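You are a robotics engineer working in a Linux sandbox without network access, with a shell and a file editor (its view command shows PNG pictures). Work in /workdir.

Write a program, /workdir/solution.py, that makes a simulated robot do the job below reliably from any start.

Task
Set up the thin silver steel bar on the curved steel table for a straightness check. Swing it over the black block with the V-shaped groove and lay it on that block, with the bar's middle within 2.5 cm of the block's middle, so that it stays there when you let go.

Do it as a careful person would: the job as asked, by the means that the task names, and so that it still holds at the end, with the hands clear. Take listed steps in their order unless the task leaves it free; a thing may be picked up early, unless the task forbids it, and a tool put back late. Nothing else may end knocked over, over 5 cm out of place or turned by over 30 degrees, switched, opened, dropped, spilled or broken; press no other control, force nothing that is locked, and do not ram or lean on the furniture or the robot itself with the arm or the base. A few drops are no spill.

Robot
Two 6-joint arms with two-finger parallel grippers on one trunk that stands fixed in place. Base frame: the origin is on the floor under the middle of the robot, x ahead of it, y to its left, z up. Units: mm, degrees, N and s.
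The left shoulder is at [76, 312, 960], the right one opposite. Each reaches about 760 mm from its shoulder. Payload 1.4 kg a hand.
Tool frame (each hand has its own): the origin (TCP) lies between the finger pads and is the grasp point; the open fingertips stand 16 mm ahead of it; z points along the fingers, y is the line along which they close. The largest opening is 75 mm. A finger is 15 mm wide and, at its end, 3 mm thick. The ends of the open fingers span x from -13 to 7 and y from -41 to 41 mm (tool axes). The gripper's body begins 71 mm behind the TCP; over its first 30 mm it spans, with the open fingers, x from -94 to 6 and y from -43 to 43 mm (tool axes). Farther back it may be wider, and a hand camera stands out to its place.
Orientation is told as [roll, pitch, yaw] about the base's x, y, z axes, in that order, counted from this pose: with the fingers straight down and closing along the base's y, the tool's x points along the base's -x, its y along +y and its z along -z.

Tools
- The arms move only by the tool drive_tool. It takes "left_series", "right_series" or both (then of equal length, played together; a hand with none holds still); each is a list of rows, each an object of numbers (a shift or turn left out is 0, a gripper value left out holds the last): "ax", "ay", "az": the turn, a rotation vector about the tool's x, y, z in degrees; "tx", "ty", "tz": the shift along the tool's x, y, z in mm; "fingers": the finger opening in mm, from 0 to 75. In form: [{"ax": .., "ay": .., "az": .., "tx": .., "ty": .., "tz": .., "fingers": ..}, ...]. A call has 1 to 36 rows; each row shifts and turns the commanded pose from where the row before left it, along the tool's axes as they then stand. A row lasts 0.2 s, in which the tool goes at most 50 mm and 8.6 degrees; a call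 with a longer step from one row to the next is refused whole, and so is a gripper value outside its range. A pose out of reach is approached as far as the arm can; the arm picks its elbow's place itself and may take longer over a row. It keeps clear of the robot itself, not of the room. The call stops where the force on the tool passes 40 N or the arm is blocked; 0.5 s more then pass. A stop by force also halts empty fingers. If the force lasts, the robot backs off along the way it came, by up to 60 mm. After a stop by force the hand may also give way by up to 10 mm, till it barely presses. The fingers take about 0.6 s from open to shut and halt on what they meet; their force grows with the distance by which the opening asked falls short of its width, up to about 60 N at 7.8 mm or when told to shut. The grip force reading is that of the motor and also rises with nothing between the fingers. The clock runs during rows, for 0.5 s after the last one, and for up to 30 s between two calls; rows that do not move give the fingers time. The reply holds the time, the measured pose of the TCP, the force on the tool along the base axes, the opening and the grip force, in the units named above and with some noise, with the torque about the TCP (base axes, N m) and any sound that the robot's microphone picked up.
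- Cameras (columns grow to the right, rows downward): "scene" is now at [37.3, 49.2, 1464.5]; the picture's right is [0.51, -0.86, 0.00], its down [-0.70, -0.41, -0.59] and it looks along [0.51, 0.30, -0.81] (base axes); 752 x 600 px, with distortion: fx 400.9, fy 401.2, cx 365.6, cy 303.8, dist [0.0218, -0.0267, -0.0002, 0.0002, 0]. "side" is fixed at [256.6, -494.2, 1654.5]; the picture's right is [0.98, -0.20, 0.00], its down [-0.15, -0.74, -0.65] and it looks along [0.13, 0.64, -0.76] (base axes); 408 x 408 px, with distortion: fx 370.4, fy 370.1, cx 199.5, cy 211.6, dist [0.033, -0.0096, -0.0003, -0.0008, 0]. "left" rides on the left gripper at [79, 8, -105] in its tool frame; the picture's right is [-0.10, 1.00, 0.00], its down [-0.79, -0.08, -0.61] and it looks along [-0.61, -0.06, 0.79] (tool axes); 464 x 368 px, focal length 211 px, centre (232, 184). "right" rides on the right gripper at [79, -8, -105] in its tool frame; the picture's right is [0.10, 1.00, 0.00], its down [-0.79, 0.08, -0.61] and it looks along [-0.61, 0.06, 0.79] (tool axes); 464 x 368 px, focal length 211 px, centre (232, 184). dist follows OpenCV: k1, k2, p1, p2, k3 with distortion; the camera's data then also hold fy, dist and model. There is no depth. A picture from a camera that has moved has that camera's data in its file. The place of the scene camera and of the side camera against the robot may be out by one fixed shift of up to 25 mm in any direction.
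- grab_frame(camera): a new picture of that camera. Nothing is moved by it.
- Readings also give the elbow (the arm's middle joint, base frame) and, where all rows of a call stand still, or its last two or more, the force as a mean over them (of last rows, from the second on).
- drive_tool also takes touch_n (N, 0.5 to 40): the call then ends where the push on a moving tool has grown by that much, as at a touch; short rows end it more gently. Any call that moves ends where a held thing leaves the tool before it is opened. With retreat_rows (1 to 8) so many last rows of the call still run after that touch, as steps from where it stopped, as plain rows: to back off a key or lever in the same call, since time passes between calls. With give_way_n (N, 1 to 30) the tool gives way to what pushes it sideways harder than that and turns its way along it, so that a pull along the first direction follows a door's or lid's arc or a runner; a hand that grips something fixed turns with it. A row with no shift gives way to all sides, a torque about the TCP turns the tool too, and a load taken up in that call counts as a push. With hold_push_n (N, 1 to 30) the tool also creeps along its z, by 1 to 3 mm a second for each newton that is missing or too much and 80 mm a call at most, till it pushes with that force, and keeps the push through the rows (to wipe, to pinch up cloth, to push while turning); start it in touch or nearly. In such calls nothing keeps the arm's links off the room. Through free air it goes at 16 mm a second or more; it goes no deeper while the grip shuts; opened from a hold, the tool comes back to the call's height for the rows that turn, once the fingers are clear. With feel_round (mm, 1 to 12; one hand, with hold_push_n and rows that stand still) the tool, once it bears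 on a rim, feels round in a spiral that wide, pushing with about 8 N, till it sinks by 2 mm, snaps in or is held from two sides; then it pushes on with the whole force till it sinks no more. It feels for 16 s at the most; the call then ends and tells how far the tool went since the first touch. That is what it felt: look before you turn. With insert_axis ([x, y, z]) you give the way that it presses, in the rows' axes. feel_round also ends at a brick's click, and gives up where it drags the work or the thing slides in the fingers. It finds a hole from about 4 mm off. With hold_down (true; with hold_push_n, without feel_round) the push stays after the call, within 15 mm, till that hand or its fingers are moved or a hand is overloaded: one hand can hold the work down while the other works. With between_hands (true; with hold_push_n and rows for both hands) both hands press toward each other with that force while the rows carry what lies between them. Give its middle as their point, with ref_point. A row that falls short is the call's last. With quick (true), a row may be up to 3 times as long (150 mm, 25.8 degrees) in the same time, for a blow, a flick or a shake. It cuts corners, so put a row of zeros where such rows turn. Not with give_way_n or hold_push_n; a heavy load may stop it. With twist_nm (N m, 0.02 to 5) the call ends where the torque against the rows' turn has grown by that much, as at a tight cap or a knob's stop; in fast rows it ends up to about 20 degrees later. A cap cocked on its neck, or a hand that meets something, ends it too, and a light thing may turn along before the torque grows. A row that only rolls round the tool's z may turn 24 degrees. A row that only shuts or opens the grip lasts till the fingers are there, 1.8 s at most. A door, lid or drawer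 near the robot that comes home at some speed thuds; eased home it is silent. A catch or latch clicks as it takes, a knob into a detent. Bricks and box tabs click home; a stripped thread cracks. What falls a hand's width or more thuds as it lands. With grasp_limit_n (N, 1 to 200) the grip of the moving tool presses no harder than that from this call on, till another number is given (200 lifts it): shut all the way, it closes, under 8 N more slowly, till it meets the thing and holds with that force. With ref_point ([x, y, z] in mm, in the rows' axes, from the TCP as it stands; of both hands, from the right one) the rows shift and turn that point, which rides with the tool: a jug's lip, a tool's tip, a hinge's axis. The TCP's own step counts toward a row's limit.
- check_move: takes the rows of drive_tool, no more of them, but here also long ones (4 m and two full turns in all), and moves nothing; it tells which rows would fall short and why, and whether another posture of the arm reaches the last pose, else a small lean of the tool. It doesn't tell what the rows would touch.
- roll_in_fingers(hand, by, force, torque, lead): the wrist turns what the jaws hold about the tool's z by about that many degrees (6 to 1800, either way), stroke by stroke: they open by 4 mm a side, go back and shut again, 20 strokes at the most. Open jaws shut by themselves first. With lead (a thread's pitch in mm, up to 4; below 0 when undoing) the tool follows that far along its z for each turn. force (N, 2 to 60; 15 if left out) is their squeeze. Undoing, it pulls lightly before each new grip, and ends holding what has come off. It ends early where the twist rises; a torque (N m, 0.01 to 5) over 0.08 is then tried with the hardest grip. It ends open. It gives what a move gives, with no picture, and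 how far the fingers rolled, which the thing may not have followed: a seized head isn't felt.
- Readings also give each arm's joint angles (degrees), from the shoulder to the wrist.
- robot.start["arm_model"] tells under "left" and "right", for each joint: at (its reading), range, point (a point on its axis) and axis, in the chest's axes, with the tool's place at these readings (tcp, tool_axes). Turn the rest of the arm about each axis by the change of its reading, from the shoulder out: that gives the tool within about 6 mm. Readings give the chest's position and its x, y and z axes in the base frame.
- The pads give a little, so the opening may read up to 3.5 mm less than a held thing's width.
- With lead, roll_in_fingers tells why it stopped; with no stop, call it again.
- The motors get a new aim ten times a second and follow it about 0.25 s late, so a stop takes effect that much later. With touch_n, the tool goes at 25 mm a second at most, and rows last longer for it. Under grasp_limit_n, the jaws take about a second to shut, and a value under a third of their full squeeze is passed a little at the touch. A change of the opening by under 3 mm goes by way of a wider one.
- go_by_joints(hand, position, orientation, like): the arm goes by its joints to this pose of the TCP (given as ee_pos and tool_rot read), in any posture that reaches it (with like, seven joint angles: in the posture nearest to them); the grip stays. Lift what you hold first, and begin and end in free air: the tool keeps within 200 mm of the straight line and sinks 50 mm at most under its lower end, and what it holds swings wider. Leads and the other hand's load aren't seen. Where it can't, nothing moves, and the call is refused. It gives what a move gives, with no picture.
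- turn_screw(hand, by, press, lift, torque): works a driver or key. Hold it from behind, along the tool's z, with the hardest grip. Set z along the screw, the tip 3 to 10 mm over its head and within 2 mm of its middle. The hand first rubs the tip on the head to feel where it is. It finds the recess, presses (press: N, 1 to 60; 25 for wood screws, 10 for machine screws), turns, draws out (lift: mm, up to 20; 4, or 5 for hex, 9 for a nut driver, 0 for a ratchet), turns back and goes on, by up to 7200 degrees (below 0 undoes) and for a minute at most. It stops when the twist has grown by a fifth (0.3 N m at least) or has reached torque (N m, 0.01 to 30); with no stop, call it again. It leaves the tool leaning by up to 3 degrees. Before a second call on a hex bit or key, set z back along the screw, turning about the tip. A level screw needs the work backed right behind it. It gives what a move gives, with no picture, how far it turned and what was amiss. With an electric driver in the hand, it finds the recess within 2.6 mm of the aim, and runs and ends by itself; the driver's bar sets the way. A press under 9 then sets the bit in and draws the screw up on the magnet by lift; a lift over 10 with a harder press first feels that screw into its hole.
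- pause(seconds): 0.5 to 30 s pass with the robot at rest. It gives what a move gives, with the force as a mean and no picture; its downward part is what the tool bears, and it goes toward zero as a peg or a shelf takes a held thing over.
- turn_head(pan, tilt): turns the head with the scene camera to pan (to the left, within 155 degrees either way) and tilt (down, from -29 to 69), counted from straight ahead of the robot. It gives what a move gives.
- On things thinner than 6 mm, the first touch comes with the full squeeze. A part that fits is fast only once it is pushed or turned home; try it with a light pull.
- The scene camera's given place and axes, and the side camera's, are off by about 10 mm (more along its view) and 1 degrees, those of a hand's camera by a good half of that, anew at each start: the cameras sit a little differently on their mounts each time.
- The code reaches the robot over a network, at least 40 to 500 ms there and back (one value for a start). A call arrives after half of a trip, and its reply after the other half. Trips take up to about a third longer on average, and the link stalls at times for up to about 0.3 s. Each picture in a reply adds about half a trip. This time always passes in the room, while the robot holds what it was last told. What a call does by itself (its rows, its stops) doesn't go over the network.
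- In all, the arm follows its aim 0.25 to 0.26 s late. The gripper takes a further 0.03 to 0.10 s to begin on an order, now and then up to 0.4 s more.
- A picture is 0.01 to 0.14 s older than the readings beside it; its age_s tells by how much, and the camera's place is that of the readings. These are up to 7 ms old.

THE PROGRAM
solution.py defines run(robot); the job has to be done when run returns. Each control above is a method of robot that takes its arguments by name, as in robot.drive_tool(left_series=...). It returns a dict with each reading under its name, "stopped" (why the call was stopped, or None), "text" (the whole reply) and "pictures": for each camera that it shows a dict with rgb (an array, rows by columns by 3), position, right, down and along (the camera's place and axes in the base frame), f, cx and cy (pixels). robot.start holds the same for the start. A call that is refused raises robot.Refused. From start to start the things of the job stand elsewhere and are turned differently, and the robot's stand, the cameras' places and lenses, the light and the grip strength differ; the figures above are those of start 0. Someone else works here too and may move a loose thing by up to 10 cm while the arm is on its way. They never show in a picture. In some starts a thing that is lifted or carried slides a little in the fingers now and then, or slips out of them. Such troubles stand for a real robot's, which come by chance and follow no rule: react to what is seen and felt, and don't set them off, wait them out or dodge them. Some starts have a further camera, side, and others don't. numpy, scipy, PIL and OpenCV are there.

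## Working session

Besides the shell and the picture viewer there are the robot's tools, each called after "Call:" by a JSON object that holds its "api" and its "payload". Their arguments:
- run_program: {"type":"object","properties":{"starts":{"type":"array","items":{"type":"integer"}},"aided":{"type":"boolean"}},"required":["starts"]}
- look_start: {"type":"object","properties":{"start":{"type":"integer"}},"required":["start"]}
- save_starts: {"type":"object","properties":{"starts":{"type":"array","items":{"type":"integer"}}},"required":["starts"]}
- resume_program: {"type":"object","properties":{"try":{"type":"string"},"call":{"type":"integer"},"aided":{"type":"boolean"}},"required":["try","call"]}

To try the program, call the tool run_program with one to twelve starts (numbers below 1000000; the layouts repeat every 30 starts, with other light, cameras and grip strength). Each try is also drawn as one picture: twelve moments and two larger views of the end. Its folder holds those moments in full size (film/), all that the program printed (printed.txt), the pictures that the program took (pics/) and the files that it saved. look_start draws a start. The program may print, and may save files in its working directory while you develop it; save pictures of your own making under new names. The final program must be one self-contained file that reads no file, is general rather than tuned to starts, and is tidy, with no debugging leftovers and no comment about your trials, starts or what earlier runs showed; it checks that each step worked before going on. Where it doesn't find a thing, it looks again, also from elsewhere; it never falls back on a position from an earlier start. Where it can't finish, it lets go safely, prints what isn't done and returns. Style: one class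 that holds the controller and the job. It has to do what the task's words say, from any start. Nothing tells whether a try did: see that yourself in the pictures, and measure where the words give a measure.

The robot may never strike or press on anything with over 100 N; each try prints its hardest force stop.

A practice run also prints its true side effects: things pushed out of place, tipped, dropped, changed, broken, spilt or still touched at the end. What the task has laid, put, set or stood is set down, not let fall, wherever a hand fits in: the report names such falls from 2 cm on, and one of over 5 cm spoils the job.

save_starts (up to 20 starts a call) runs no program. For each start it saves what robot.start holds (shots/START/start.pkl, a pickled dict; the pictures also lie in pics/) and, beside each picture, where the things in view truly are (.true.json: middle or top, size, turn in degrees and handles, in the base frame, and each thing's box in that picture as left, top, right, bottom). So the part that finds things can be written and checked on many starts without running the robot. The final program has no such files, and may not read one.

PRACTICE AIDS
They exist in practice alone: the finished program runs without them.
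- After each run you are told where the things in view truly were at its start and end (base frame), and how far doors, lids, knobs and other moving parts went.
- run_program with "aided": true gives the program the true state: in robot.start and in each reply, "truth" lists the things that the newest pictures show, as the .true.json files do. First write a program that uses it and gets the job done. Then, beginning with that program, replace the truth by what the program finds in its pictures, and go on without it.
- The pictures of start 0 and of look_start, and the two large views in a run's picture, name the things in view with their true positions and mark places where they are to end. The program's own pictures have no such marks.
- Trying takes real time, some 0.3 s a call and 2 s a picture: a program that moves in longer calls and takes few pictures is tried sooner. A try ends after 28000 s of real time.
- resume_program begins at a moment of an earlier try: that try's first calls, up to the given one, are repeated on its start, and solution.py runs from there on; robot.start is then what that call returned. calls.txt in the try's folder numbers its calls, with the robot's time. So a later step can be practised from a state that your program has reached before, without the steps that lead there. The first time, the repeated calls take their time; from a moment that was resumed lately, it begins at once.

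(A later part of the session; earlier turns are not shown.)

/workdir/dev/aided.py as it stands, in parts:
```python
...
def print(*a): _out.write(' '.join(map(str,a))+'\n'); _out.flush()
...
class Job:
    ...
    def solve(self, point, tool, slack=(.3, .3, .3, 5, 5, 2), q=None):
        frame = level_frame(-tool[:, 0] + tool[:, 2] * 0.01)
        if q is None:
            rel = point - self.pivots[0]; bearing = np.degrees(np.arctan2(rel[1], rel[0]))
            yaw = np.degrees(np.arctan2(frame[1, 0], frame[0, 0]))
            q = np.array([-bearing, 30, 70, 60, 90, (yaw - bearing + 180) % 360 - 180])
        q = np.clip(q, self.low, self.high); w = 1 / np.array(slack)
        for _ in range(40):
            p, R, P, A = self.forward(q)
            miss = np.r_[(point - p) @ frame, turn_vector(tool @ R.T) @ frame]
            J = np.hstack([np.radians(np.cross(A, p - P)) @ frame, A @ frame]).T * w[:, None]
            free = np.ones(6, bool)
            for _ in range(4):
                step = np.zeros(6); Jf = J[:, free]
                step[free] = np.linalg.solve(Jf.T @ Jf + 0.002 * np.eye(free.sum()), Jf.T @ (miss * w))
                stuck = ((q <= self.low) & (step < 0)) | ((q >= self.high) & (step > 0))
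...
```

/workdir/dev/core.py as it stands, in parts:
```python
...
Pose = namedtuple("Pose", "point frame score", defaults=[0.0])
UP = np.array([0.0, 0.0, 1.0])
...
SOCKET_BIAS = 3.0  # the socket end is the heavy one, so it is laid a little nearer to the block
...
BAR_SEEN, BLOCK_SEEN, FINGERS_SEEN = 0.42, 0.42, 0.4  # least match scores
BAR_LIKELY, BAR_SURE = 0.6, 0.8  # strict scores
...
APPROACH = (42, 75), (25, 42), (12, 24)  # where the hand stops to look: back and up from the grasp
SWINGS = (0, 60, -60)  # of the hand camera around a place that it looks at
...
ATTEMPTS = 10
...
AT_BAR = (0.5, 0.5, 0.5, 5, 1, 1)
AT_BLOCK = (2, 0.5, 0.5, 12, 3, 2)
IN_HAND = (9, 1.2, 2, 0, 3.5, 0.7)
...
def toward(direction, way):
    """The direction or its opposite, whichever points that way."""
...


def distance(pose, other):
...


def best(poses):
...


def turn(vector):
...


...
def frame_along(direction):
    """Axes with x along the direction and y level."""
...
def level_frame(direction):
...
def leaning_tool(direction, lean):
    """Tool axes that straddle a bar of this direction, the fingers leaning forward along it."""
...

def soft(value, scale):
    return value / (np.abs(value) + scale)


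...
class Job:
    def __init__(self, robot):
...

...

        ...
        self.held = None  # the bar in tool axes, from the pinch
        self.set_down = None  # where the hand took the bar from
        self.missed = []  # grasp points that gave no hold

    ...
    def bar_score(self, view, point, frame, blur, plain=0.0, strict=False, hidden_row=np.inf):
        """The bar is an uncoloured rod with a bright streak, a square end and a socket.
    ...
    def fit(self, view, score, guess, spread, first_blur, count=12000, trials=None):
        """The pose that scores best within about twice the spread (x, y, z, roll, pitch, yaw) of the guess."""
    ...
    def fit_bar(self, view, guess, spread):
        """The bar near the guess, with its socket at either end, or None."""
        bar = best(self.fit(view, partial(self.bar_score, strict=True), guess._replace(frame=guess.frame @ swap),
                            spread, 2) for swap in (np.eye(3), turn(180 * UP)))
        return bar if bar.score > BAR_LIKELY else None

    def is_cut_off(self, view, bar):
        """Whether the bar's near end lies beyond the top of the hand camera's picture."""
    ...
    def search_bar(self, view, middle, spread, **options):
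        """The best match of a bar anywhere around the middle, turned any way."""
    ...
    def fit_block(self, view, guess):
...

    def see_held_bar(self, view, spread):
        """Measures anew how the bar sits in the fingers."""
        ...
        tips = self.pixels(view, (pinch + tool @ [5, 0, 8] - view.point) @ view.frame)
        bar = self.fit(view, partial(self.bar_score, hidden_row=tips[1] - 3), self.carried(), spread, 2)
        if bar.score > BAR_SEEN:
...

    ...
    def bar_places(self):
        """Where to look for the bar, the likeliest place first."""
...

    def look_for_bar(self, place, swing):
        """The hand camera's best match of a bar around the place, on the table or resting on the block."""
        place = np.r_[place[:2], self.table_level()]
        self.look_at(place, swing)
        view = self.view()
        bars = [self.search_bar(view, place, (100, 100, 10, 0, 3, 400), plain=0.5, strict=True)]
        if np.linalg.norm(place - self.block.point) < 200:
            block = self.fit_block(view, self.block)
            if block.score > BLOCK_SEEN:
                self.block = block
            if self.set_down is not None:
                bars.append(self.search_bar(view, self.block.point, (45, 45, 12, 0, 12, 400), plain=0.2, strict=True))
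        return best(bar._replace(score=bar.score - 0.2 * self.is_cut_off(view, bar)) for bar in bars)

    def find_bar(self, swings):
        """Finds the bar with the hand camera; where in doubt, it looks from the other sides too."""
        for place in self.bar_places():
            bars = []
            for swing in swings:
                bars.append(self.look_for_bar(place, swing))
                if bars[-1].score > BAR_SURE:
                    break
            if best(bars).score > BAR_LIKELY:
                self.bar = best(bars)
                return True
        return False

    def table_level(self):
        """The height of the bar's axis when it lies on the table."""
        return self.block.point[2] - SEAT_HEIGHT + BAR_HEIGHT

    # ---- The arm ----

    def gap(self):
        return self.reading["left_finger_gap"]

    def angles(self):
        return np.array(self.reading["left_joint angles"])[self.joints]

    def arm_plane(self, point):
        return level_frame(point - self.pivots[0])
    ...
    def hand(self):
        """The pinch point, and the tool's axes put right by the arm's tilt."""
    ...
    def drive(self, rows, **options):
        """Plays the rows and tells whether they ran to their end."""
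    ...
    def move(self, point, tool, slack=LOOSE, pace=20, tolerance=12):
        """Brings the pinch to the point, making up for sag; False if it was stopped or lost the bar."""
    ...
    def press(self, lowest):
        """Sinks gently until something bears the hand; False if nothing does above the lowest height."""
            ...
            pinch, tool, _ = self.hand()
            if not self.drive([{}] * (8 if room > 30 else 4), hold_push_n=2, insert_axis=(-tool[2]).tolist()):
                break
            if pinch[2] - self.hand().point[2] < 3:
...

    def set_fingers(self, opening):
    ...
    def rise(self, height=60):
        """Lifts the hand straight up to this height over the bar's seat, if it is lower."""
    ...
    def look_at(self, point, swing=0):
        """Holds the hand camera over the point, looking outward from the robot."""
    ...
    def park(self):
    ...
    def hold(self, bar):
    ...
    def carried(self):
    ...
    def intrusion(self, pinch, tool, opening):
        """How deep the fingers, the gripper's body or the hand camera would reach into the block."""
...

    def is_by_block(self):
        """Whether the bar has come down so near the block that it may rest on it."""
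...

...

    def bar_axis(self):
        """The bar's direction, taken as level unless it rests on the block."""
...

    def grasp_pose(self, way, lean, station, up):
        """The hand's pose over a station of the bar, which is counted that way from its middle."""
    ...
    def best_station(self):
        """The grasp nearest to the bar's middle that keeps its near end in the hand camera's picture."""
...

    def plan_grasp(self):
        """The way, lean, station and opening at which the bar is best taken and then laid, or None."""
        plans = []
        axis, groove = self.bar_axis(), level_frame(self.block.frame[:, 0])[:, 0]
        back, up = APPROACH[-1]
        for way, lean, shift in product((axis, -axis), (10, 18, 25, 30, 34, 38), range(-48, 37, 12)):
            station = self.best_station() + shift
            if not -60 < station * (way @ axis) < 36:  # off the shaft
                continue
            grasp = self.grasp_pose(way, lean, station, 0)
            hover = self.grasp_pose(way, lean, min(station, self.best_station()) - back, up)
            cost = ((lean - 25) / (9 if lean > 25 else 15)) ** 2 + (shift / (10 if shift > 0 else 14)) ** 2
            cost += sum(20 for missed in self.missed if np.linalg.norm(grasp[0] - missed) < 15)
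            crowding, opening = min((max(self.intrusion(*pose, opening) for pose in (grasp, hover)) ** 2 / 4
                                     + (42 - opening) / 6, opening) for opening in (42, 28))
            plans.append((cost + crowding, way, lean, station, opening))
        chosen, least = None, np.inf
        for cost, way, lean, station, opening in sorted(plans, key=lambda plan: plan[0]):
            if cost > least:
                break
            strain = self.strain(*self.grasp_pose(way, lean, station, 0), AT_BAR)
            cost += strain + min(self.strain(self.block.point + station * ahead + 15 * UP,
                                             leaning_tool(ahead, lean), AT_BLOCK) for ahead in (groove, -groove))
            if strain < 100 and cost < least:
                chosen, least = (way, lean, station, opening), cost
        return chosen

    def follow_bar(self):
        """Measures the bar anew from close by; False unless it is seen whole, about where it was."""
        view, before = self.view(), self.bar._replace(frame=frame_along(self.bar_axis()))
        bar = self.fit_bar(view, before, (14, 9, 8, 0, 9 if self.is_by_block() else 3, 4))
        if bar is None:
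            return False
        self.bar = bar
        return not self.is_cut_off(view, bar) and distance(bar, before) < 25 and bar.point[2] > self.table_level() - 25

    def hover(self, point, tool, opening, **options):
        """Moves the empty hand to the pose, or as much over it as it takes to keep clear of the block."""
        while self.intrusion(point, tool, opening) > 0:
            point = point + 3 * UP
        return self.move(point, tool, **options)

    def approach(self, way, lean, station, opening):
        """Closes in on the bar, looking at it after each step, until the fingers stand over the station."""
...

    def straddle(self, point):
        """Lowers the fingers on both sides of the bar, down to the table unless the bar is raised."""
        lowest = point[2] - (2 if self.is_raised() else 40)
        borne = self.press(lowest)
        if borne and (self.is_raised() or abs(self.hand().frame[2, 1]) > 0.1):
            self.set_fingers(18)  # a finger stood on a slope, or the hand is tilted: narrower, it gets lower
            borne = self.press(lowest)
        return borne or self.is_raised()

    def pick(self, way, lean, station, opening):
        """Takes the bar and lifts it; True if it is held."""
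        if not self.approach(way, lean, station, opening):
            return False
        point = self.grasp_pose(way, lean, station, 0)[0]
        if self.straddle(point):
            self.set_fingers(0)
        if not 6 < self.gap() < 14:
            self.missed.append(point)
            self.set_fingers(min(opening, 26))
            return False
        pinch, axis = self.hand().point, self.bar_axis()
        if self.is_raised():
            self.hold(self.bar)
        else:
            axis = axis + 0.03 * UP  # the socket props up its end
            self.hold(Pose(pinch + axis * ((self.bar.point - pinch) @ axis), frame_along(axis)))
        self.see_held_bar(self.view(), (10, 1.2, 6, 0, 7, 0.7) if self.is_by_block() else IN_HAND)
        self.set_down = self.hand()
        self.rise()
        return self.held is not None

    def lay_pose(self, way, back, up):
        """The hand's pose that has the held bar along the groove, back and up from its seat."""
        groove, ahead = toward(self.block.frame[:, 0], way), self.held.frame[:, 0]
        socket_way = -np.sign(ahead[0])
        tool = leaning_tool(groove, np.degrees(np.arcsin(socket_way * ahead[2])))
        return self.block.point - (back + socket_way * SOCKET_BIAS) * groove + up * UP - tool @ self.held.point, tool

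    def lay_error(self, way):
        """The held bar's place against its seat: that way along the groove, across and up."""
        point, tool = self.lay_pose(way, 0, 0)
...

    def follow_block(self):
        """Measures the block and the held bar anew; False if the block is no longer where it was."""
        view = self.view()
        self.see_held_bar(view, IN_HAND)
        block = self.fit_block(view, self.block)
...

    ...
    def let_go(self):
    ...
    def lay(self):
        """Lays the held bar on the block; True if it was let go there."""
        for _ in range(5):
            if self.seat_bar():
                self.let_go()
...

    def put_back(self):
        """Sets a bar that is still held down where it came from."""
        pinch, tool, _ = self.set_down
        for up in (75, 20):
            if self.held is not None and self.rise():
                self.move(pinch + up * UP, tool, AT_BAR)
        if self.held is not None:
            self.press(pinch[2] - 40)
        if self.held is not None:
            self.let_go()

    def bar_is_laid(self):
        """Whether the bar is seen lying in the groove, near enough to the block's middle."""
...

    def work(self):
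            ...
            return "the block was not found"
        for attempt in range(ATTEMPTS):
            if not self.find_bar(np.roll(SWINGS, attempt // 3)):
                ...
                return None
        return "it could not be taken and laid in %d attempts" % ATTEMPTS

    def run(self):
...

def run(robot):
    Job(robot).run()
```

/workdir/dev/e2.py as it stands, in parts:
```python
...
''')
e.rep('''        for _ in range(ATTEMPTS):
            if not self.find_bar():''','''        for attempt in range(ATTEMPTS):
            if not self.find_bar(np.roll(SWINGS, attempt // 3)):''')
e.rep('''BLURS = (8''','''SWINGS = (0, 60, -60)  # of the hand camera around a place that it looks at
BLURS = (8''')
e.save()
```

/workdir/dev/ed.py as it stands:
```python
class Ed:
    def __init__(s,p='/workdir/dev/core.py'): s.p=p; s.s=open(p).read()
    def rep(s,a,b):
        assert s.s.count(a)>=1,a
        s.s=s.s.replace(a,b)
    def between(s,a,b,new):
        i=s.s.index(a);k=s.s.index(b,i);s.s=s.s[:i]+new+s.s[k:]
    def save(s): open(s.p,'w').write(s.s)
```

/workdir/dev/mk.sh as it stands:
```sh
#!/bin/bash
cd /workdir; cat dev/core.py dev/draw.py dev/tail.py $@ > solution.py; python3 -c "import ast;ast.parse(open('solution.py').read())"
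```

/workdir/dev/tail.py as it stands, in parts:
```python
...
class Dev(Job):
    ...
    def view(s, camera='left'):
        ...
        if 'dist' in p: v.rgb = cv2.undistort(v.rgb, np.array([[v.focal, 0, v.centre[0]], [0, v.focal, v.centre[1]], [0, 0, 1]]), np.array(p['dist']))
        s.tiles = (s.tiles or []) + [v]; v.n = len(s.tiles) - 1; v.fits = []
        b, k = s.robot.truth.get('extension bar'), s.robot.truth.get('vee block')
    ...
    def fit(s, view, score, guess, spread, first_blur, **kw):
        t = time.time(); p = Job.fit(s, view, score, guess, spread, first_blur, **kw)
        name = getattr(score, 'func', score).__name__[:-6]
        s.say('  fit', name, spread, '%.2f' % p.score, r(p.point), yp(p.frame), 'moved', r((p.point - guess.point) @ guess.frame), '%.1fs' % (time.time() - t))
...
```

```bash
cd /workdir; for s in 64 71 74 75 79 68; do echo "=========== $s"; awk '/FAULT/{f=1} f' runs/010_start$s/trace.txt | grep -E "VIEW|< pick|plan_grasp \(|< press|fit bar \(14|fit bar \(45|< lay" | cut -c1-120 | (if [ $s = 64 ]; then sed -n '34,60p'; else head -34; fi); done
```

```text
=========== 64
      fit bar (45, 45, 12, 0, 12, 400) 0.88 [574 65 985] yaw 49 pitch -1 moved [36 14 2] 2.2s
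  < plan_grasp (array([ 1.,  1., -0.]), 38, np.float64(11.596436556641548), 42) 
      VIEW 24 left call 69 t None | T bar [569 81 980] 30 54 block [535 66 969] 207
        fit bar (14, 9, 8, 0, 9, 4) 0.13 [570 65 974] yaw 42 pitch -12 moved [-2 3 -10] 1.6s
        fit bar (14, 9, 8, 0, 9, 4) 0.16 [552 47 976] yaw -137 pitch 2 moved [28 -6 -9] 2.3s
  < pick False 
    VIEW 25 left call 72 t None | T bar [569 81 980] 30 54 block [535 66 969] 207
      fit bar (45, 45, 12, 0, 12, 400) 0.83 [591 58 969] yaw 58 pitch 7 moved [53 2 -18] 1.9s
  < plan_grasp (array([1., 1., 0.]), 30, np.float64(11.596436556641548), 42) 
      VIEW 26 left call 75 t None | T bar [569 81 980] 30 54 block [535 66 969] 207
        fit bar (14, 9, 8, 0, 9, 4) 0.16 [582 65 969] yaw 48 pitch -12 moved [1 12 0] 1.5s
        fit bar (14, 9, 8, 0, 9, 4) 0.17 [590 72 964] yaw -130 pitch 8 moved [-11 -9 -5] 1.2s
  < pick False 
    VIEW 27 left call 78 t None | T bar [569 81 980] 30 54 block [535 66 969] 207
      fit bar (45, 45, 12, 0, 12, 400) 0.87 [599 66 967] yaw 71 pitch 18 moved [60 9 -22] 2.1s
  < plan_grasp (array([-0., -1., -0.]), 34, np.float64(-12.403563443358452), 42) 
      VIEW 28 left call 81 t None | T bar [569 81 980] 30 54 block [535 66 969] 207
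        fit bar (14, 9, 8, 0, 9, 4) 0.74 [596 77 971] yaw 61 pitch 21 moved [10 6 1] 1.6s
        fit bar (14, 9, 8, 0, 9, 4) 0.59 [595 75 971] yaw -123 pitch -25 moved [-9 -7 1] 1.1s
      VIEW 29 left call 83 t None | T bar [569 81 980] 30 54 block [535 66 969] 207
        fit bar (14, 9, 8, 0, 9, 4) 0.45 [623 100 976] yaw 65 pitch 35 moved [33 -12 -8] 3.4s
        fit bar (14, 9, 8, 0, 9, 4) 0.42 [623 94 969] yaw -113 pitch -36 moved [-26 15 -12] 3.2s
  < pick False 
    VIEW 30 left call 87 t None | T bar [569 81 980] 30 54 block [535 66 969] 207
      fit bar (45, 45, 12, 0, 12, 400) 0.89 [575 68 988] yaw -136 pitch 7 moved [37 12 -0] 4.5s
  < plan_grasp (array([ 1.,  1., -0.]), 38, np.float64(11.596436556641548), 42) 
      VIEW 31 left call 90 t None | T bar [569 81 980] 30 54 block [535 66 969] 207
=========== 71
  < lay False 
    VIEW 7 left call 26 t None | T bar [522 175 977] 26 102 block [481 182 969] 162
      fit bar (45, 45, 12, 0, 12, 400) 0.30 [438 197 973] yaw 161 pitch -1 moved [-48 13 4] 1.8s
    VIEW 8 left call 28 t None | T bar [522 175 977] 26 102 block [481 182 969] 162
      fit bar (45, 45, 12, 0, 12, 400) 0.26 [489 166 954] yaw -178 pitch 19 moved [-0 -25 -11] 3.4s
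    VIEW 9 left call 30 t None | T bar [522 175 977] 26 102 block [481 182 969] 162
      fit bar (45, 45, 12, 0, 12, 400) 1.08 [511 169 974] yaw 52 pitch 2 moved [28 -10 5] 4.5s
  < plan_grasp (array([1., 1., 0.]), 30, np.float64(-11.882602034260227), 42) 
      VIEW 10 left call 33 t None | T bar [522 175 977] 26 102 block [481 182 969] 162
        fit bar (14, 9, 8, 0, 9, 4) 0.20 [506 188 979] yaw 52 pitch -5 moved [12 15 5] 4.6s
        fit bar (14, 9, 8, 0, 9, 4) 0.17 [508 186 969] yaw -125 pitch 7 moved [-11 -12 -6] 4.7s
  < pick False 
    VIEW 11 left call 36 t None | T bar [522 175 977] 26 102 block [481 182 969] 162
      fit bar (45, 45, 12, 0, 12, 400) 0.37 [476 186 976] yaw 165 pitch 21 moved [-10 2 8] 6.7s
    VIEW 12 left call 38 t None | T bar [522 175 977] 26 102 block [481 182 969] 162
      fit bar (45, 45, 12, 0, 12, 400) 0.34 [519 183 961] yaw 20 pitch -13 moved [31 -7 -5] 4.6s
    VIEW 13 left call 40 t None | T bar [522 175 977] 26 102 block [481 182 969] 162
      fit bar (45, 45, 12, 0, 12, 400) 1.09 [512 182 981] yaw -120 pitch -12 moved [30 2 12] 2.2s
  < plan_grasp (array([0., 1., 0.]), 30, np.float64(-11.882602034260227), 42) 
      VIEW 14 left call 43 t None | T bar [522 175 977] 26 102 block [481 182 969] 162
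        fit bar (14, 9, 8, 0, 9, 4) 0.21 [505 190 990] yaw -121 pitch 1 moved [-5 -10 8] 1.2s
        fit bar (14, 9, 8, 0, 9, 4) 0.24 [507 192 987] yaw 59 pitch -4 moved [7 9 5] 1.3s
  < pick False 
=========== 74
  < lay False 
    VIEW 9 left call 33 t None | T bar [607 93 951] -7 169 block [570 151 969] 177
      fit bar (45, 45, 12, 0, 12, 400) 0.36 [595 129 1000] yaw -4 pitch -4 moved [19 -4 -3] 2.6s
    VIEW 10 left call 35 t None | T bar [607 93 951] -7 169 block [570 151 969] 177
      fit bar (45, 45, 12, 0, 12, 400) 0.90 [588 65 999] yaw -5 pitch -3 moved [17 -67 -9] 1.5s
  < plan_grasp (array([ 1., -0., -0.]), 25, np.float64(-56.32788312260702), 28) 
      VIEW 11 left call 38 t None | T bar [607 93 951] -7 169 block [570 151 969] 177
        fit bar (14, 9, 8, 0, 9, 4) 0.88 [584 74 995] yaw -5 pitch -4 moved [-5 9 -5] 4.4s
        fit bar (14, 9, 8, 0, 9, 4) 0.64 [581 76 1002] yaw 172 pitch 0 moved [8 -10 2] 4.3s
      VIEW 12 left call 40 t None | T bar [607 93 951] -7 169 block [570 151 969] 177
        fit bar (14, 9, 8, 0, 9, 4) 0.86 [578 74 992] yaw -9 pitch -3 moved [-6 -0 -3] 3.3s
        fit bar (14, 9, 8, 0, 9, 4) 0.76 [587 76 989] yaw 170 pitch -1 moved [-2 -2 -6] 3.9s
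      VIEW 13 left call 42 t None | T bar [607 93 951] -7 169 block [570 151 969] 177
        fit bar (14, 9, 8, 0, 9, 4) 0.85 [583 77 988] yaw -8 pitch -2 moved [4 3 -4] 5.4s
        fit bar (14, 9, 8, 0, 9, 4) 0.69 [588 77 987] yaw 170 pitch -3 moved [-9 -4 -5] 4.8s
      < press True [527 85 1011][3 -2 5]
  < pick False 
    VIEW 14 left call 52 t None | T bar [607 93 951] -7 169 block [570 151 969] 177
      fit bar (45, 45, 12, 0, 12, 400) 0.56 [631 83 995] yaw -27 pitch -15 moved [57 -53 -15] 1.1s
    VIEW 15 left call 54 t None | T bar [607 93 951] -7 169 block [570 151 969] 177
      fit bar (45, 45, 12, 0, 12, 400) 0.38 [576 129 990] yaw -7 pitch -17 moved [1 -3 -15] 3.8s
    VIEW 16 left call 56 t None | T bar [607 93 951] -7 169 block [570 151 969] 177
      fit bar (45, 45, 12, 0, 12, 400) 0.80 [595 69 995] yaw -5 pitch 0 moved [23 -63 -13] 1.0s
  < plan_grasp (array([ 1., -0.,  0.]), 38, np.float64(15.672116877392977), 42) 
      VIEW 17 left call 59 t None | T bar [607 93 951] -7 169 block [570 151 969] 177
        fit bar (14, 9, 8, 0, 9, 4) 0.96 [600 74 986] yaw -7 pitch 2 moved [5 5 -9] 1.5s
        fit bar (14, 9, 8, 0, 9, 4) 0.87 [611 73 984] yaw 173 pitch -1 moved [-16 -6 -11] 0.9s
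      VIEW 18 left call 61 t None | T bar [607 93 951] -7 169 block [570 151 969] 177
=========== 75
  < lay False 
    VIEW 7 left call 23 t None | T bar [458 105 952] -75 90 block [534 105 969] 132
      fit bar (45, 45, 12, 0, 12, 400) 0.94 [454 99 962] yaw -73 pitch -0 moved [-82 -1 -13] 3.3s
  < plan_grasp (array([ 0., -1., -0.]), 25, np.float64(-9.749537282938453), 42) 
      VIEW 8 left call 26 t None | T bar [458 105 952] -75 90 block [534 105 969] 132
        fit bar (14, 9, 8, 0, 9, 4) 1.07 [461 94 947] yaw -75 pitch 5 moved [7 5 -15] 1.3s
        fit bar (14, 9, 8, 0, 9, 4) 0.97 [457 104 958] yaw 106 pitch -4 moved [4 -4 -4] 1.4s
      VIEW 9 left call 28 t None | T bar [458 105 952] -75 90 block [534 105 969] 132
        fit bar (14, 9, 8, 0, 9, 4) 1.06 [462 81 938] yaw -74 pitch 9 moved [13 -3 -9] 2.1s
        fit bar (14, 9, 8, 0, 9, 4) 0.91 [462 82 934] yaw 105 pitch -11 moved [-12 2 -13] 1.8s
      VIEW 10 left call 30 t None | T bar [458 105 952] -75 90 block [534 105 969] 132
        fit bar (14, 9, 8, 0, 9, 4) 1.11 [461 90 943] yaw -75 pitch 8 moved [-9 2 4] 1.2s
        fit bar (14, 9, 8, 0, 9, 4) 1.04 [461 88 927] yaw 106 pitch -15 moved [7 -1 -12] 1.0s
  < pick False 
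    VIEW 11 left call 34 t None | T bar [458 105 952] -75 90 block [534 105 969] 132
      fit bar (45, 45, 12, 0, 12, 400) 0.92 [444 104 971] yaw -69 pitch -4 moved [-93 4 -2] 1.2s
  < plan_grasp (array([ 0., -1., -0.]), 25, np.float64(-9.749537282938453), 42) 
      VIEW 12 left call 37 t None | T bar [458 105 952] -75 90 block [534 105 969] 132
        fit bar (14, 9, 8, 0, 9, 4) 1.21 [457 104 959] yaw -74 pitch 1 moved [6 13 -11] 4.5s
        fit bar (14, 9, 8, 0, 9, 4) 1.05 [455 107 961] yaw 107 pitch -3 moved [-2 -11 -9] 2.8s
      VIEW 13 left call 39 t None | T bar [458 105 952] -75 90 block [534 105 969] 132
        fit bar (14, 9, 8, 0, 9, 4) 1.00 [460 96 950] yaw -74 pitch 4 moved [8 1 -9] 2.5s
        fit bar (14, 9, 8, 0, 9, 4) 0.89 [462 93 953] yaw 104 pitch -2 moved [-12 -2 -6] 1.7s
      VIEW 14 left call 41 t None | T bar [458 105 952] -75 90 block [534 105 969] 132
        fit bar (14, 9, 8, 0, 9, 4) 1.06 [462 91 947] yaw -75 pitch 6 moved [4 0 -3] 1.8s
        fit bar (14, 9, 8, 0, 9, 4) 0.94 [459 94 942] yaw 106 pitch -5 moved [-1 1 -8] 3.3s
      < press True [459 101 988][3 -1 5]
  < pick False 
    VIEW 15 left call 49 t None | T bar [458 105 952] -75 90 block [534 105 969] 132
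      fit bar (45, 45, 12, 0, 12, 400) 0.91 [457 108 966] yaw -76 pitch -1 moved [-78 10 -10] 7.1s
  < plan_grasp (array([ 0., -1., -0.]), 25, np.float64(-9.749537282938453), 42) 
      VIEW 16 left call 52 t None | T bar [458 105 952] -75 90 block [534 105 969] 132
        fit bar (14, 9, 8, 0, 9, 4) 0.97 [457 108 963] yaw -75 pitch 0 moved [0 0 -3] 3.8s
        fit bar (14, 9, 8, 0, 9, 4) 0.87 [460 101 965] yaw 104 pitch 2 moved [-7 -1 -1] 4.1s
=========== 79
  < lay False 
    VIEW 7 left call 23 t None | T bar [482 298 953] 3 79 block [488 229 969] 172
      fit bar (45, 45, 12, 0, 12, 400) 1.30 [476 295 972] yaw 5 pitch -2 moved [-18 66 -12] 1.5s
  < plan_grasp (array([ 1.,  0., -0.]), 25, np.float64(-28.425028471930688), 42) 
      VIEW 8 left call 26 t None | T bar [482 298 953] 3 79 block [488 229 969] 172
        fit bar (14, 9, 8, 0, 9, 4) 1.25 [478 297 966] yaw 5 pitch 1 moved [2 2 -6] 2.7s
        fit bar (14, 9, 8, 0, 9, 4) 0.98 [484 297 962] yaw -175 pitch -4 moved [-8 -1 -10] 2.2s
      VIEW 9 left call 28 t None | T bar [482 298 953] 3 79 block [488 229 969] 172
        fit bar (14, 9, 8, 0, 9, 4) 1.27 [483 297 961] yaw 5 pitch 2 moved [5 0 -5] 1.4s
        fit bar (14, 9, 8, 0, 9, 4) 1.03 [482 298 966] yaw -175 pitch -1 moved [-4 -0 0] 0.9s
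      VIEW 10 left call 30 t None | T bar [482 298 953] 3 79 block [488 229 969] 172
        fit bar (14, 9, 8, 0, 9, 4) 1.24 [489 298 955] yaw 5 pitch 3 moved [6 -0 -5] 1.3s
        fit bar (14, 9, 8, 0, 9, 4) 1.07 [487 296 953] yaw -174 pitch -8 moved [-5 2 -7] 1.0s
      < press True [455 297 997][2 -1 8]
  < pick False 
    VIEW 11 left call 40 t None | T bar [482 298 953] 3 79 block [488 229 969] 172
      fit bar (45, 45, 12, 0, 12, 400) 1.16 [477 298 968] yaw 5 pitch -1 moved [-18 67 -15] 4.1s
  < plan_grasp (array([ 1.,  0., -0.]), 25, np.float64(-28.425028471930688), 42) 
      VIEW 12 left call 43 t None | T bar [482 298 953] 3 79 block [488 229 969] 172
        fit bar (14, 9, 8, 0, 9, 4) 1.24 [481 295 963] yaw 4 pitch 2 moved [3 -3 -5] 1.1s
        fit bar (14, 9, 8, 0, 9, 4) 0.98 [497 295 958] yaw -175 pitch -2 moved [-19 4 -10] 1.2s
      VIEW 13 left call 45 t None | T bar [482 298 953] 3 79 block [488 229 969] 172
        fit bar (14, 9, 8, 0, 9, 4) 1.26 [485 295 958] yaw 4 pitch 3 moved [4 0 -5] 4.0s
        fit bar (14, 9, 8, 0, 9, 4) 1.03 [482 295 966] yaw -176 pitch -1 moved [-1 -1 3] 4.6s
      VIEW 14 left call 47 t None | T bar [482 298 953] 3 79 block [488 229 969] 172
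        fit bar (14, 9, 8, 0, 9, 4) 1.22 [485 296 957] yaw 4 pitch 2 moved [0 0 -1] 3.5s
        fit bar (14, 9, 8, 0, 9, 4) 1.06 [489 294 953] yaw -174 pitch -9 moved [-3 1 -6] 4.3s
      < press True [455 293 996][1 -1 6]
  < pick False 
    VIEW 15 left call 55 t None | T bar [482 298 953] 3 79 block [489 229 969] 171
      fit bar (45, 45, 12, 0, 12, 400) 1.02 [484 304 965] yaw 1 pitch -2 moved [-8 74 -19] 4.4s
  < plan_grasp (array([ 1.,  0., -0.]), 18, np.float64(7.574971528069311), 28) 
      VIEW 16 left call 58 t None | T bar [482 298 953] 3 79 block [489 229 969] 171
        fit bar (14, 9, 8, 0, 9, 4) 1.24 [484 296 959] yaw 5 pitch 2 moved [0 -8 -6] 2.2s
=========== 68
  < lay False 
    VIEW 17 left call 54 t None | T bar [519 331 974] -73 16 block [529 270 969] -87
```

```bash
cd /workdir/dev && cat > e4.py <<'E'
from ed import Ed
e=Ed()
e.rep('''        self.set_down = None  # where the hand took the bar from
''','''        self.home = None  # where the bar was first taken from, x pointing the way that the hand leaned
''')
e.between('    def look_for_bar(','    def table_level(','''    def look_for_bar(self, place, swing):
        """A picture of the place, with the block and the best match of a bar in it."""
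        place = np.r_[place[:2], self.table_level()]
        self.look_at(place, swing)
        view = self.view()
        bars = [self.search_bar(view, place, (100, 100, 10, 0, 3, 400), plain=0.5, strict=True)]
        view.block = self.fit_block(view, self.block)
        if view.block.score > BLOCK_SEEN and np.linalg.norm(place - self.block.point) < 200:
            self.block = view.block
            if self.home is not None:
                bars.append(self.search_bar(view, self.block.point, (45, 45, 12, 0, 12, 400), plain=0.2, strict=True))
        view.bar = best(bar._replace(score=bar.score - 0.2 * self.is_cut_off(view, bar)) for bar in bars)
        return view

    def find_bar(self):
        """Finds the bar with the hand camera, from several sides where in doubt or where it is by the block."""
        for place in self.bar_places():
            views = []
            for swing in SWINGS:
                views.append(self.look_for_bar(place, swing))
                bar = best(view.bar for view in views)
                if bar.score > BAR_SURE and not self.is_by_block(bar):
                    break
            if bar.score > BAR_LIKELY:
                self.bar = self.triangulate(bar, views) if self.is_by_block(bar) else bar
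                return True
        return False

    def triangulate(self, bar, views):
        """The bar as the two best of the pictures show it, each put in register by the block in it."""
        views = [view for view in views if view.block.score > BLOCK_SEEN]
        for view in views:
            twist = self.block.frame @ view.block.frame.T
            view.point, view.frame = self.block.point + twist @ (view.point - view.block.point), twist @ view.frame

        def score(_, point, frame, blur):
            return np.sort([self.bar_score(view, np.float32((point - view.point) @ view.frame),
                                           np.float32(view.frame.T @ frame), blur, strict=True)
                            for view in views], axis=0)[-2:].mean(0)

        if len(views) < 2:
            return bar
        return best(self.fit(Pose(np.zeros(3), np.eye(3)), score, guess, (14, 14, 14, 0, 12, 14), 3, count=20000)
                    for guess in both_ways(bar))

''')
e.rep('''def soft(value''','''def both_ways(bar):
    return bar, bar._replace(frame=bar.frame @ turn(180 * UP))


def soft(value''')
e.rep('''        bar = best(self.fit(view, partial(self.bar_score, strict=True), guess._replace(frame=guess.frame @ swap),
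                            spread, 2) for swap in (np.eye(3), turn(180 * UP)))
''','''        bar = best(self.fit(view, partial(self.bar_score, strict=True), pose, spread, 2) for pose in both_ways(guess))
''')
e.rep('''    def see_held_bar(self, view, spread):''','''    def see_held_bar(self, view):''')
e.rep('''self.carried(), spread, 2)''','''self.carried(), IN_HAND, 2)''')
e.rep('''self.see_held_bar(view, IN_HAND)''','''self.see_held_bar(view)''')
e.rep('''            if not self.drive([{}] * (8 if room > 30 else 4), hold_push_n=2, insert_axis=(-tool[2]).tolist()):
''','''            rows = [{}] * int(np.clip(room / 3.5, 2, 8))
            if not self.drive(rows, hold_push_n=2, insert_axis=(-tool[2]).tolist()):
''')
e.between('    def is_by_block(','    def bar_axis(','''    def is_by_block(self, bar):
        """Whether a bar that was lifted before has come down so near the block that it may rest on it."""
        return self.home is not None and distance(bar, self.block) < 110

    def is_raised(self):
        """Whether the bar lies on the block or leans on it, rather than flat on the table."""
        return self.is_by_block(self.bar) and self.bar.point[2] > self.table_level() + 10

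''')
e.between('    def plan_grasp(','    def hover(','''    def plan_grasp(self):
        """The way, lean, station and opening at which the bar is best taken and then laid, or None."""
        plans = []
        axis, groove = self.bar_axis(), level_frame(self.block.frame[:, 0])[:, 0]
        back, up = APPROACH[-1]
        for way, lean, shift in product((axis, -axis), (10, 18, 25, 30, 34, 38), range(-48, 37, 12)):
            station = self.best_station() + shift
            point, tool = grasp = self.grasp_pose(way, lean, station, 0)
            if not -60 < station * (way @ axis) < 36 or tool[2, 2] > -0.78:  # off the shaft, or the camera too low
                continue
            hover = self.grasp_pose(way, lean, min(station, self.best_station()) - back, up)
            cost = ((lean - 25) / (9 if lean > 25 else 15)) ** 2 + (shift / (10 if shift > 0 else 14)) ** 2
            cost += sum(20 for missed in self.missed if np.linalg.norm((point - missed)[:2]) < 12)
            crowding, opening = min((max(self.intrusion(*pose, opening) for pose in (grasp, hover)) ** 2 / 3
                                     + (42 - opening) / 6, opening) for opening in (42, 28))
            plans.append((cost + crowding, way, lean, station, opening))
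        chosen, least = None, np.inf
        for cost, way, lean, station, opening in sorted(plans, key=lambda plan: plan[0]):
            if cost > least:
                break
            strain = self.strain(*self.grasp_pose(way, lean, station, 0), AT_BAR)
            cost += strain
            if not self.is_raised():
                cost += min(self.strain(self.block.point + station * ahead + 15 * UP,
                                        leaning_tool(ahead, lean), AT_BLOCK) for ahead in (groove, -groove))
            if strain < 100 and cost < least:
                chosen, least = (way, lean, station, opening), cost
        return chosen

    def follow_bar(self):
        """Measures the bar anew from close by; False unless it is seen whole, about where it was."""
        view = self.view()
        if self.is_by_block(self.bar):  # the bar may be dim or hidden here, so the block guides the hand
            block = self.fit_block(view, self.block)
            if block.score > BLOCK_SEEN and distance(block, self.block) < 25:
                self.bar, self.block = self.bar._replace(point=self.bar.point + block.point - self.block.point), block
            self.bar = self.fit_bar(view, self.bar, (3, 5, 1.5, 0, 1, 2)) or self.bar
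            return True
        before = self.bar._replace(frame=frame_along(self.bar_axis()))
        bar = self.fit_bar(view, before, (14, 9, 8, 0, 3, 4))
        if bar is None:
            return False
        self.bar = bar
        return not self.is_cut_off(view, bar) and distance(bar, before) < 25 and bar.point[2] > self.table_level() - 25

''')
e.between('    def straddle(','    def follow_block(','''    def straddle(self, point):
        """Lowers the fingers on both sides of the bar, down to the table unless the bar is raised."""
        lowest = point[2] + (2 if self.is_raised() else -40)
        borne = self.press(lowest)
        if borne and (self.is_by_block(self.bar) or abs(self.hand().frame[2, 1]) > 0.1):
            self.set_fingers(20)  # only one finger may have touched, and narrower they get lower
            borne = self.press(lowest)
        return borne or self.is_raised()

    def pick(self, way, lean, station, opening):
        """Takes the bar and lifts it; True if it is held."""
        if not self.approach(way, lean, station, opening):
            return False
        point = self.grasp_pose(way, lean, station, 0)[0]
        if self.straddle(point):
            self.set_fingers(0)
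        if not 6 < self.gap() < 14:
            self.missed.append(point)
            self.set_fingers(26)
            return False
        pinch, axis = self.hand().point, self.bar_axis()
        if not self.is_raised():
            axis = axis + 0.03 * UP  # the socket props up its end
        self.hold(Pose(pinch + axis * ((self.bar.point - pinch) @ axis), frame_along(axis)))
        self.see_held_bar(self.view())
        self.home = self.home or Pose(self.carried().point, level_frame(way))
        self.missed = []
        self.rise()
        return self.held is not None

    def holding_pose(self, point, ahead):
        """The hand's pose that has the held bar's middle at the point, the fingers leaning ahead along it."""
        socket = self.held.frame[:, 0]
        tool = leaning_tool(ahead, np.degrees(np.arcsin(-np.sign(socket[0]) * socket[2])))
        return point - tool @ self.held.point, tool

    def lay_pose(self, way, back, up):
        """The hand's pose that has the held bar along the groove, back and up from its seat."""
        groove = toward(self.block.frame[:, 0], way)
        back -= np.sign(self.held.frame[0, 0]) * SOCKET_BIAS
        return self.holding_pose(self.block.point - back * groove + up * UP, groove)

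    def lay_error(self, way):
        """The held bar's place against its seat: that way along the groove, across and up."""
        point, tool = self.lay_pose(way, 0, 0)
        offset = self.carried().point - (point + tool @ self.held.point)
        return offset @ frame_along(toward(self.block.frame[:, 0], way))

''')
e.rep('''        for _ in range(5):
            if self.seat_bar''','''        for _ in range(4):
            if self.seat_bar''')
e.between('    def put_back(','    def bar_is_laid(','''    def put_back(self):
        """Sets a bar that is still held down where it first lay."""
        place, frame, _ = self.home
        for up in (95, 30):
            if self.held is not None and self.rise():
                self.move(*self.holding_pose(place + up * UP, frame[:, 0]), AT_BAR)
        if self.held is not None:
            self.press(place[2] - 40)
        if self.held is not None:
            self.let_go()

''')
e.between('        for attempt in range(ATTEMPTS):','        return "it could not','''        for _ in range(ATTEMPTS):
            if not self.find_bar():
                return "the bar was not found"
            plan = self.plan_grasp()
            if plan is None:
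                return "the bar is out of reach"
            if not self.pick(*plan):
                continue
            if self.is_raised():  # such a hold is too uncertain to lay the bar by
                self.put_back()
            elif self.lay() and self.bar_is_laid():
                return None
''')
e.rep('''            if self.held is not None:
                self.put_back()
            self.park()''','''            if self.held is not None:
                self.put_back()
            self.park()''')
e.save()
s=open('tail.py').read()
s=s.replace("s.tiles = (s.tiles or []) + [v]; v.n = len(s.tiles) - 1; v.fits = []","v.n = len(s.tiles or []); v.fits = []; s.tiles = (s.tiles or []) + [SimpleNamespace(**{k: x for k, x in vars(v).items() if k not in ('shade', 'slope', 'tint', 'clutter')})]")
s=s.replace("name = getattr(score, 'func', score).__name__[:-6]","name = getattr(score, 'func', score).__name__[:-6] or 'joint'")
s=s.replace("def run(robot):","ATTEMPTS = 6\ndef run(robot):")
open('tail.py','w').write(s)
E
python3 e4.py; python3 -c "import core"; awk 'length>120' core.py; grep -n set_down core.py
cat > t18.py <<'E'
from rec import *
import re
# offline: triangulation on recorded three-swing looks
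for d,ns in (('78',(7,8,9)),('64',(21,22,23)),('78',(11,12,14))):
    dd='/workdir/runs/010_start'+d;tr=open(dd+'/trace.txt').read();V=[]
    for j,v,b,k,n in views(dd,limit=max(ns)+1):
        if n==1: j.arm_tilt=np.array(re.search(r'tilt \[(.*?)\]',tr).group(1).split(),float)
        if n not in ns: continue
        v.block=j.block=j.fit_block(v,k); j.home=1
        v.bar=j.search_bar(v,j.block.point,(45,45,12,0,12,400),plain=.2,strict=True);V.append(v)
    bar=best(v.bar for v in V);t=time.time();q=j.triangulate(bar,V)
    rel=lambda p,k:((p.point-k.point)@k.frame,np.degrees(np.arctan2(*(p.frame[:,0]@k.frame)[[1,0]])).round(),np.degrees(np.arcsin((p.frame[:,0]@k.frame)[2])).round(),round(float(p.score),2))
    print(d,'single',rel(bar,j.block),'joint',rel(q,j.block),'truth',rel(b,k),round(time.time()-t))
E
python3 t18.py
```

```text
78 single (array([-79.,  26., -12.]), np.float64(160.0), np.float64(-14.0), 0.95) joint (array([-75.,  14.,  -4.]), np.float64(155.0), np.float64(-12.0), 0.57) truth (array([-78.,  17., -10.]), np.float64(157.0), np.float64(0.0), 0.0) 6
64 single (array([-38.,   1.,   4.]), np.float64(-153.0), np.float64(3.0), 0.88) joint (array([-45.,   5.,   0.]), np.float64(-178.0), np.float64(-16.0), 0.66) truth (array([-37.,   2.,   0.]), np.float64(-177.0), np.float64(0.0), 0.0) 6
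78 single (array([-78.,  33., -17.]), np.float64(170.0), np.float64(-4.0), 0.96) joint (array([-77.,  18.,  -5.]), np.float64(159.0), np.float64(-12.0), 0.96) truth (array([-78.,  17., -10.]), np.float64(157.0), np.float64(0.0), 0.0) 8
```

```bash
cd /workdir; dev/mk.sh dev/f_drop.py; rm -f runs/00[2-6]*/calls.pkl
```

```text
(no output)
```

Call:
{"api": "run_program", "payload": {"starts": [64,68,71,73,74,76,77,78,79,91], "aided": true}}

```text
start 64: the program ran to its end; ended at 226 s after 90 calls; force stops 0; side effects: none; picture: runs/011_start64/film.png
truly, at the start (base frame, mm): extension bar middle [528.0, 184.0, 954.0], turned 150.0 degrees; vee block middle [535.0, 66.0, 969.0], turned 116.0 degrees; marker pen middle [480.0, -155.0, 954.0], turned -180.0 degrees
truly, at the end (base frame, mm): extension bar middle [529.0, 65.0, 983.0], turned -154.0 degrees; vee block middle [535.0, 66.0, 969.0], turned 116.0 degrees; marker pen middle [480.0, -155.0, 954.0], turned -180.0 degrees
The bar lies on the block.

start 68: the program ran to its end; ended at 218 s after 76 calls; force stops 0; side effects: none; picture: runs/011_start68/film.png
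truly, at the start (base frame, mm): extension bar middle [418.0, 404.0, 954.0], turned 150.0 degrees; vee block middle [529.0, 270.0, 969.0], turned -177.0 degrees; marker pen middle [480.0, 138.0, 954.0], turned -180.0 degrees
truly, at the end (base frame, mm): extension bar middle [528.0, 268.0, 981.0], turned -88.0 degrees; vee block middle [529.0, 270.0, 969.0], turned -177.0 degrees; marker pen middle [480.0, 138.0, 954.0], turned -180.0 degrees
The bar lies on the block.

start 71: the program ran to its end; ended at 150 s after 58 calls; force stops 0; side effects: none; picture: runs/011_start71/film.png
truly, at the start (base frame, mm): extension bar middle [565.0, 362.0, 954.0], turned 150.0 degrees; vee block middle [481.0, 182.0, 969.0], turned 72.0 degrees; marker pen middle [480.0, -93.0, 954.0], turned -180.0 degrees
truly, at the end (base frame, mm): extension bar middle [485.0, 180.0, 983.0], turned 162.0 degrees; vee block middle [481.0, 182.0, 969.0], turned 72.0 degrees; marker pen middle [480.0, -93.0, 954.0], turned -180.0 degrees
The bar lies on the block.

start 73: the program ran to its end; ended at 370 s after 125 calls; force stops 0; side effects: none; picture: runs/011_start73/film.png
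truly, at the start (base frame, mm): extension bar middle [569.0, 351.0, 954.0], turned 150.0 degrees; vee block middle [504.0, 176.0, 969.0], turned -43.0 degrees; marker pen middle [480.0, 87.0, 954.0], turned -180.0 degrees
truly, at the end (base frame, mm): extension bar middle [555.0, 214.0, 973.0], turned -160.0 degrees; vee block middle [504.0, 176.0, 969.0], turned -43.0 degrees; marker pen middle [480.0, 87.0, 954.0], turned -180.0 degrees
The bar is not laid on the block: it could not be taken and laid in 6 attempts.

start 74: the program ran to its end; ended at 294 s after 116 calls; force stops 0; side effects: none; picture: runs/011_start74/film.png
truly, at the start (base frame, mm): extension bar middle [558.0, 382.0, 954.0], turned 150.0 degrees; vee block middle [570.0, 151.0, 969.0], turned 88.0 degrees; marker pen middle [425.0, -20.0, 954.0], turned -180.0 degrees
truly, at the end (base frame, mm): extension bar middle [557.0, 392.0, 954.0], turned 149.0 degrees; vee block middle [570.0, 151.0, 969.0], turned 87.0 degrees; marker pen middle [425.0, -20.0, 954.0], turned -180.0 degrees
The bar is not laid on the block: it could not be taken and laid in 6 attempts.

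start 76: the program ran to its end; ended at 178 s after 60 calls; force stops 0; side effects: none; picture: runs/011_start76/film.png
truly, at the start (base frame, mm): extension bar middle [516.0, 479.0, 954.0], turned 150.0 degrees; vee block middle [510.0, 172.0, 969.0], turned 178.0 degrees; marker pen middle [480.0, 40.0, 954.0], turned -180.0 degrees
truly, at the end (base frame, mm): extension bar middle [509.0, 176.0, 983.0], turned 88.0 degrees; vee block middle [510.0, 171.0, 969.0], turned 177.0 degrees; marker pen middle [480.0, 40.0, 954.0], turned -180.0 degrees
The bar lies on the block.

start 77: the program ran to its end; ended at 280 s after 93 calls; force stops 0; side effects: none; picture: runs/011_start77/film.png
truly, at the start (base frame, mm): extension bar middle [519.0, 399.0, 954.0], turned 150.0 degrees; vee block middle [464.0, 86.0, 969.0], turned -54.0 degrees; marker pen middle [549.0, -20.0, 954.0], turned -180.0 degrees
truly, at the end (base frame, mm): extension bar middle [462.0, 84.0, 980.0], turned -144.0 degrees; vee block middle [464.0, 86.0, 969.0], turned -54.0 degrees; marker pen middle [549.0, -20.0, 954.0], turned -180.0 degrees
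The bar lies on the block.

start 78: the program ran to its end; ended at 220 s after 79 calls; force stops 0; side effects: none; picture: runs/011_start78/film.png
truly, at the start (base frame, mm): extension bar middle [431.0, 284.0, 954.0], turned 150.0 degrees; vee block middle [497.0, 112.0, 969.0], turned 93.0 degrees; marker pen middle [480.0, -113.0, 954.0], turned -180.0 degrees
truly, at the end (base frame, mm): extension bar middle [497.0, 110.0, 982.0], turned -177.0 degrees; vee block middle [497.0, 112.0, 969.0], turned 93.0 degrees; marker pen middle [480.0, -113.0, 954.0], turned -180.0 degrees
The bar lies on the block.

start 79: the program ran to its end; ended at 241 s after 87 calls; force stops 0; side effects: none; picture: runs/011_start79/film.png
truly, at the start (base frame, mm): extension bar middle [478.0, 374.0, 954.0], turned 150.0 degrees; vee block middle [488.0, 229.0, 969.0], turned 82.0 degrees; marker pen middle [480.0, 125.0, 954.0], turned -180.0 degrees
truly, at the end (base frame, mm): extension bar middle [490.0, 230.0, 983.0], turned 173.0 degrees; vee block middle [488.0, 229.0, 969.0], turned 82.0 degrees; marker pen middle [480.0, 125.0, 954.0], turned -180.0 degrees
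The bar lies on the block.

start 91: the program ran to its end; ended at 375 s after 114 calls; force stops 0; side effects: extension bar on the floor; picture: runs/011_start91/film.png
truly, at the start (base frame, mm): extension bar middle [476.0, 171.0, 954.0], turned 150.0 degrees; vee block middle [621.0, 105.0, 969.0], turned -101.0 degrees; marker pen middle [530.0, -113.0, 954.0], turned -180.0 degrees
truly, at the end (base frame, mm): extension bar middle [1502.0, -138.0, 9.0], turned 169.0 degrees; vee block middle [621.0, 105.0, 969.0], turned -101.0 degrees; marker pen middle [530.0, -113.0, 954.0], turned -180.0 degrees
The bar is not laid on the block: the bar was not found.
```

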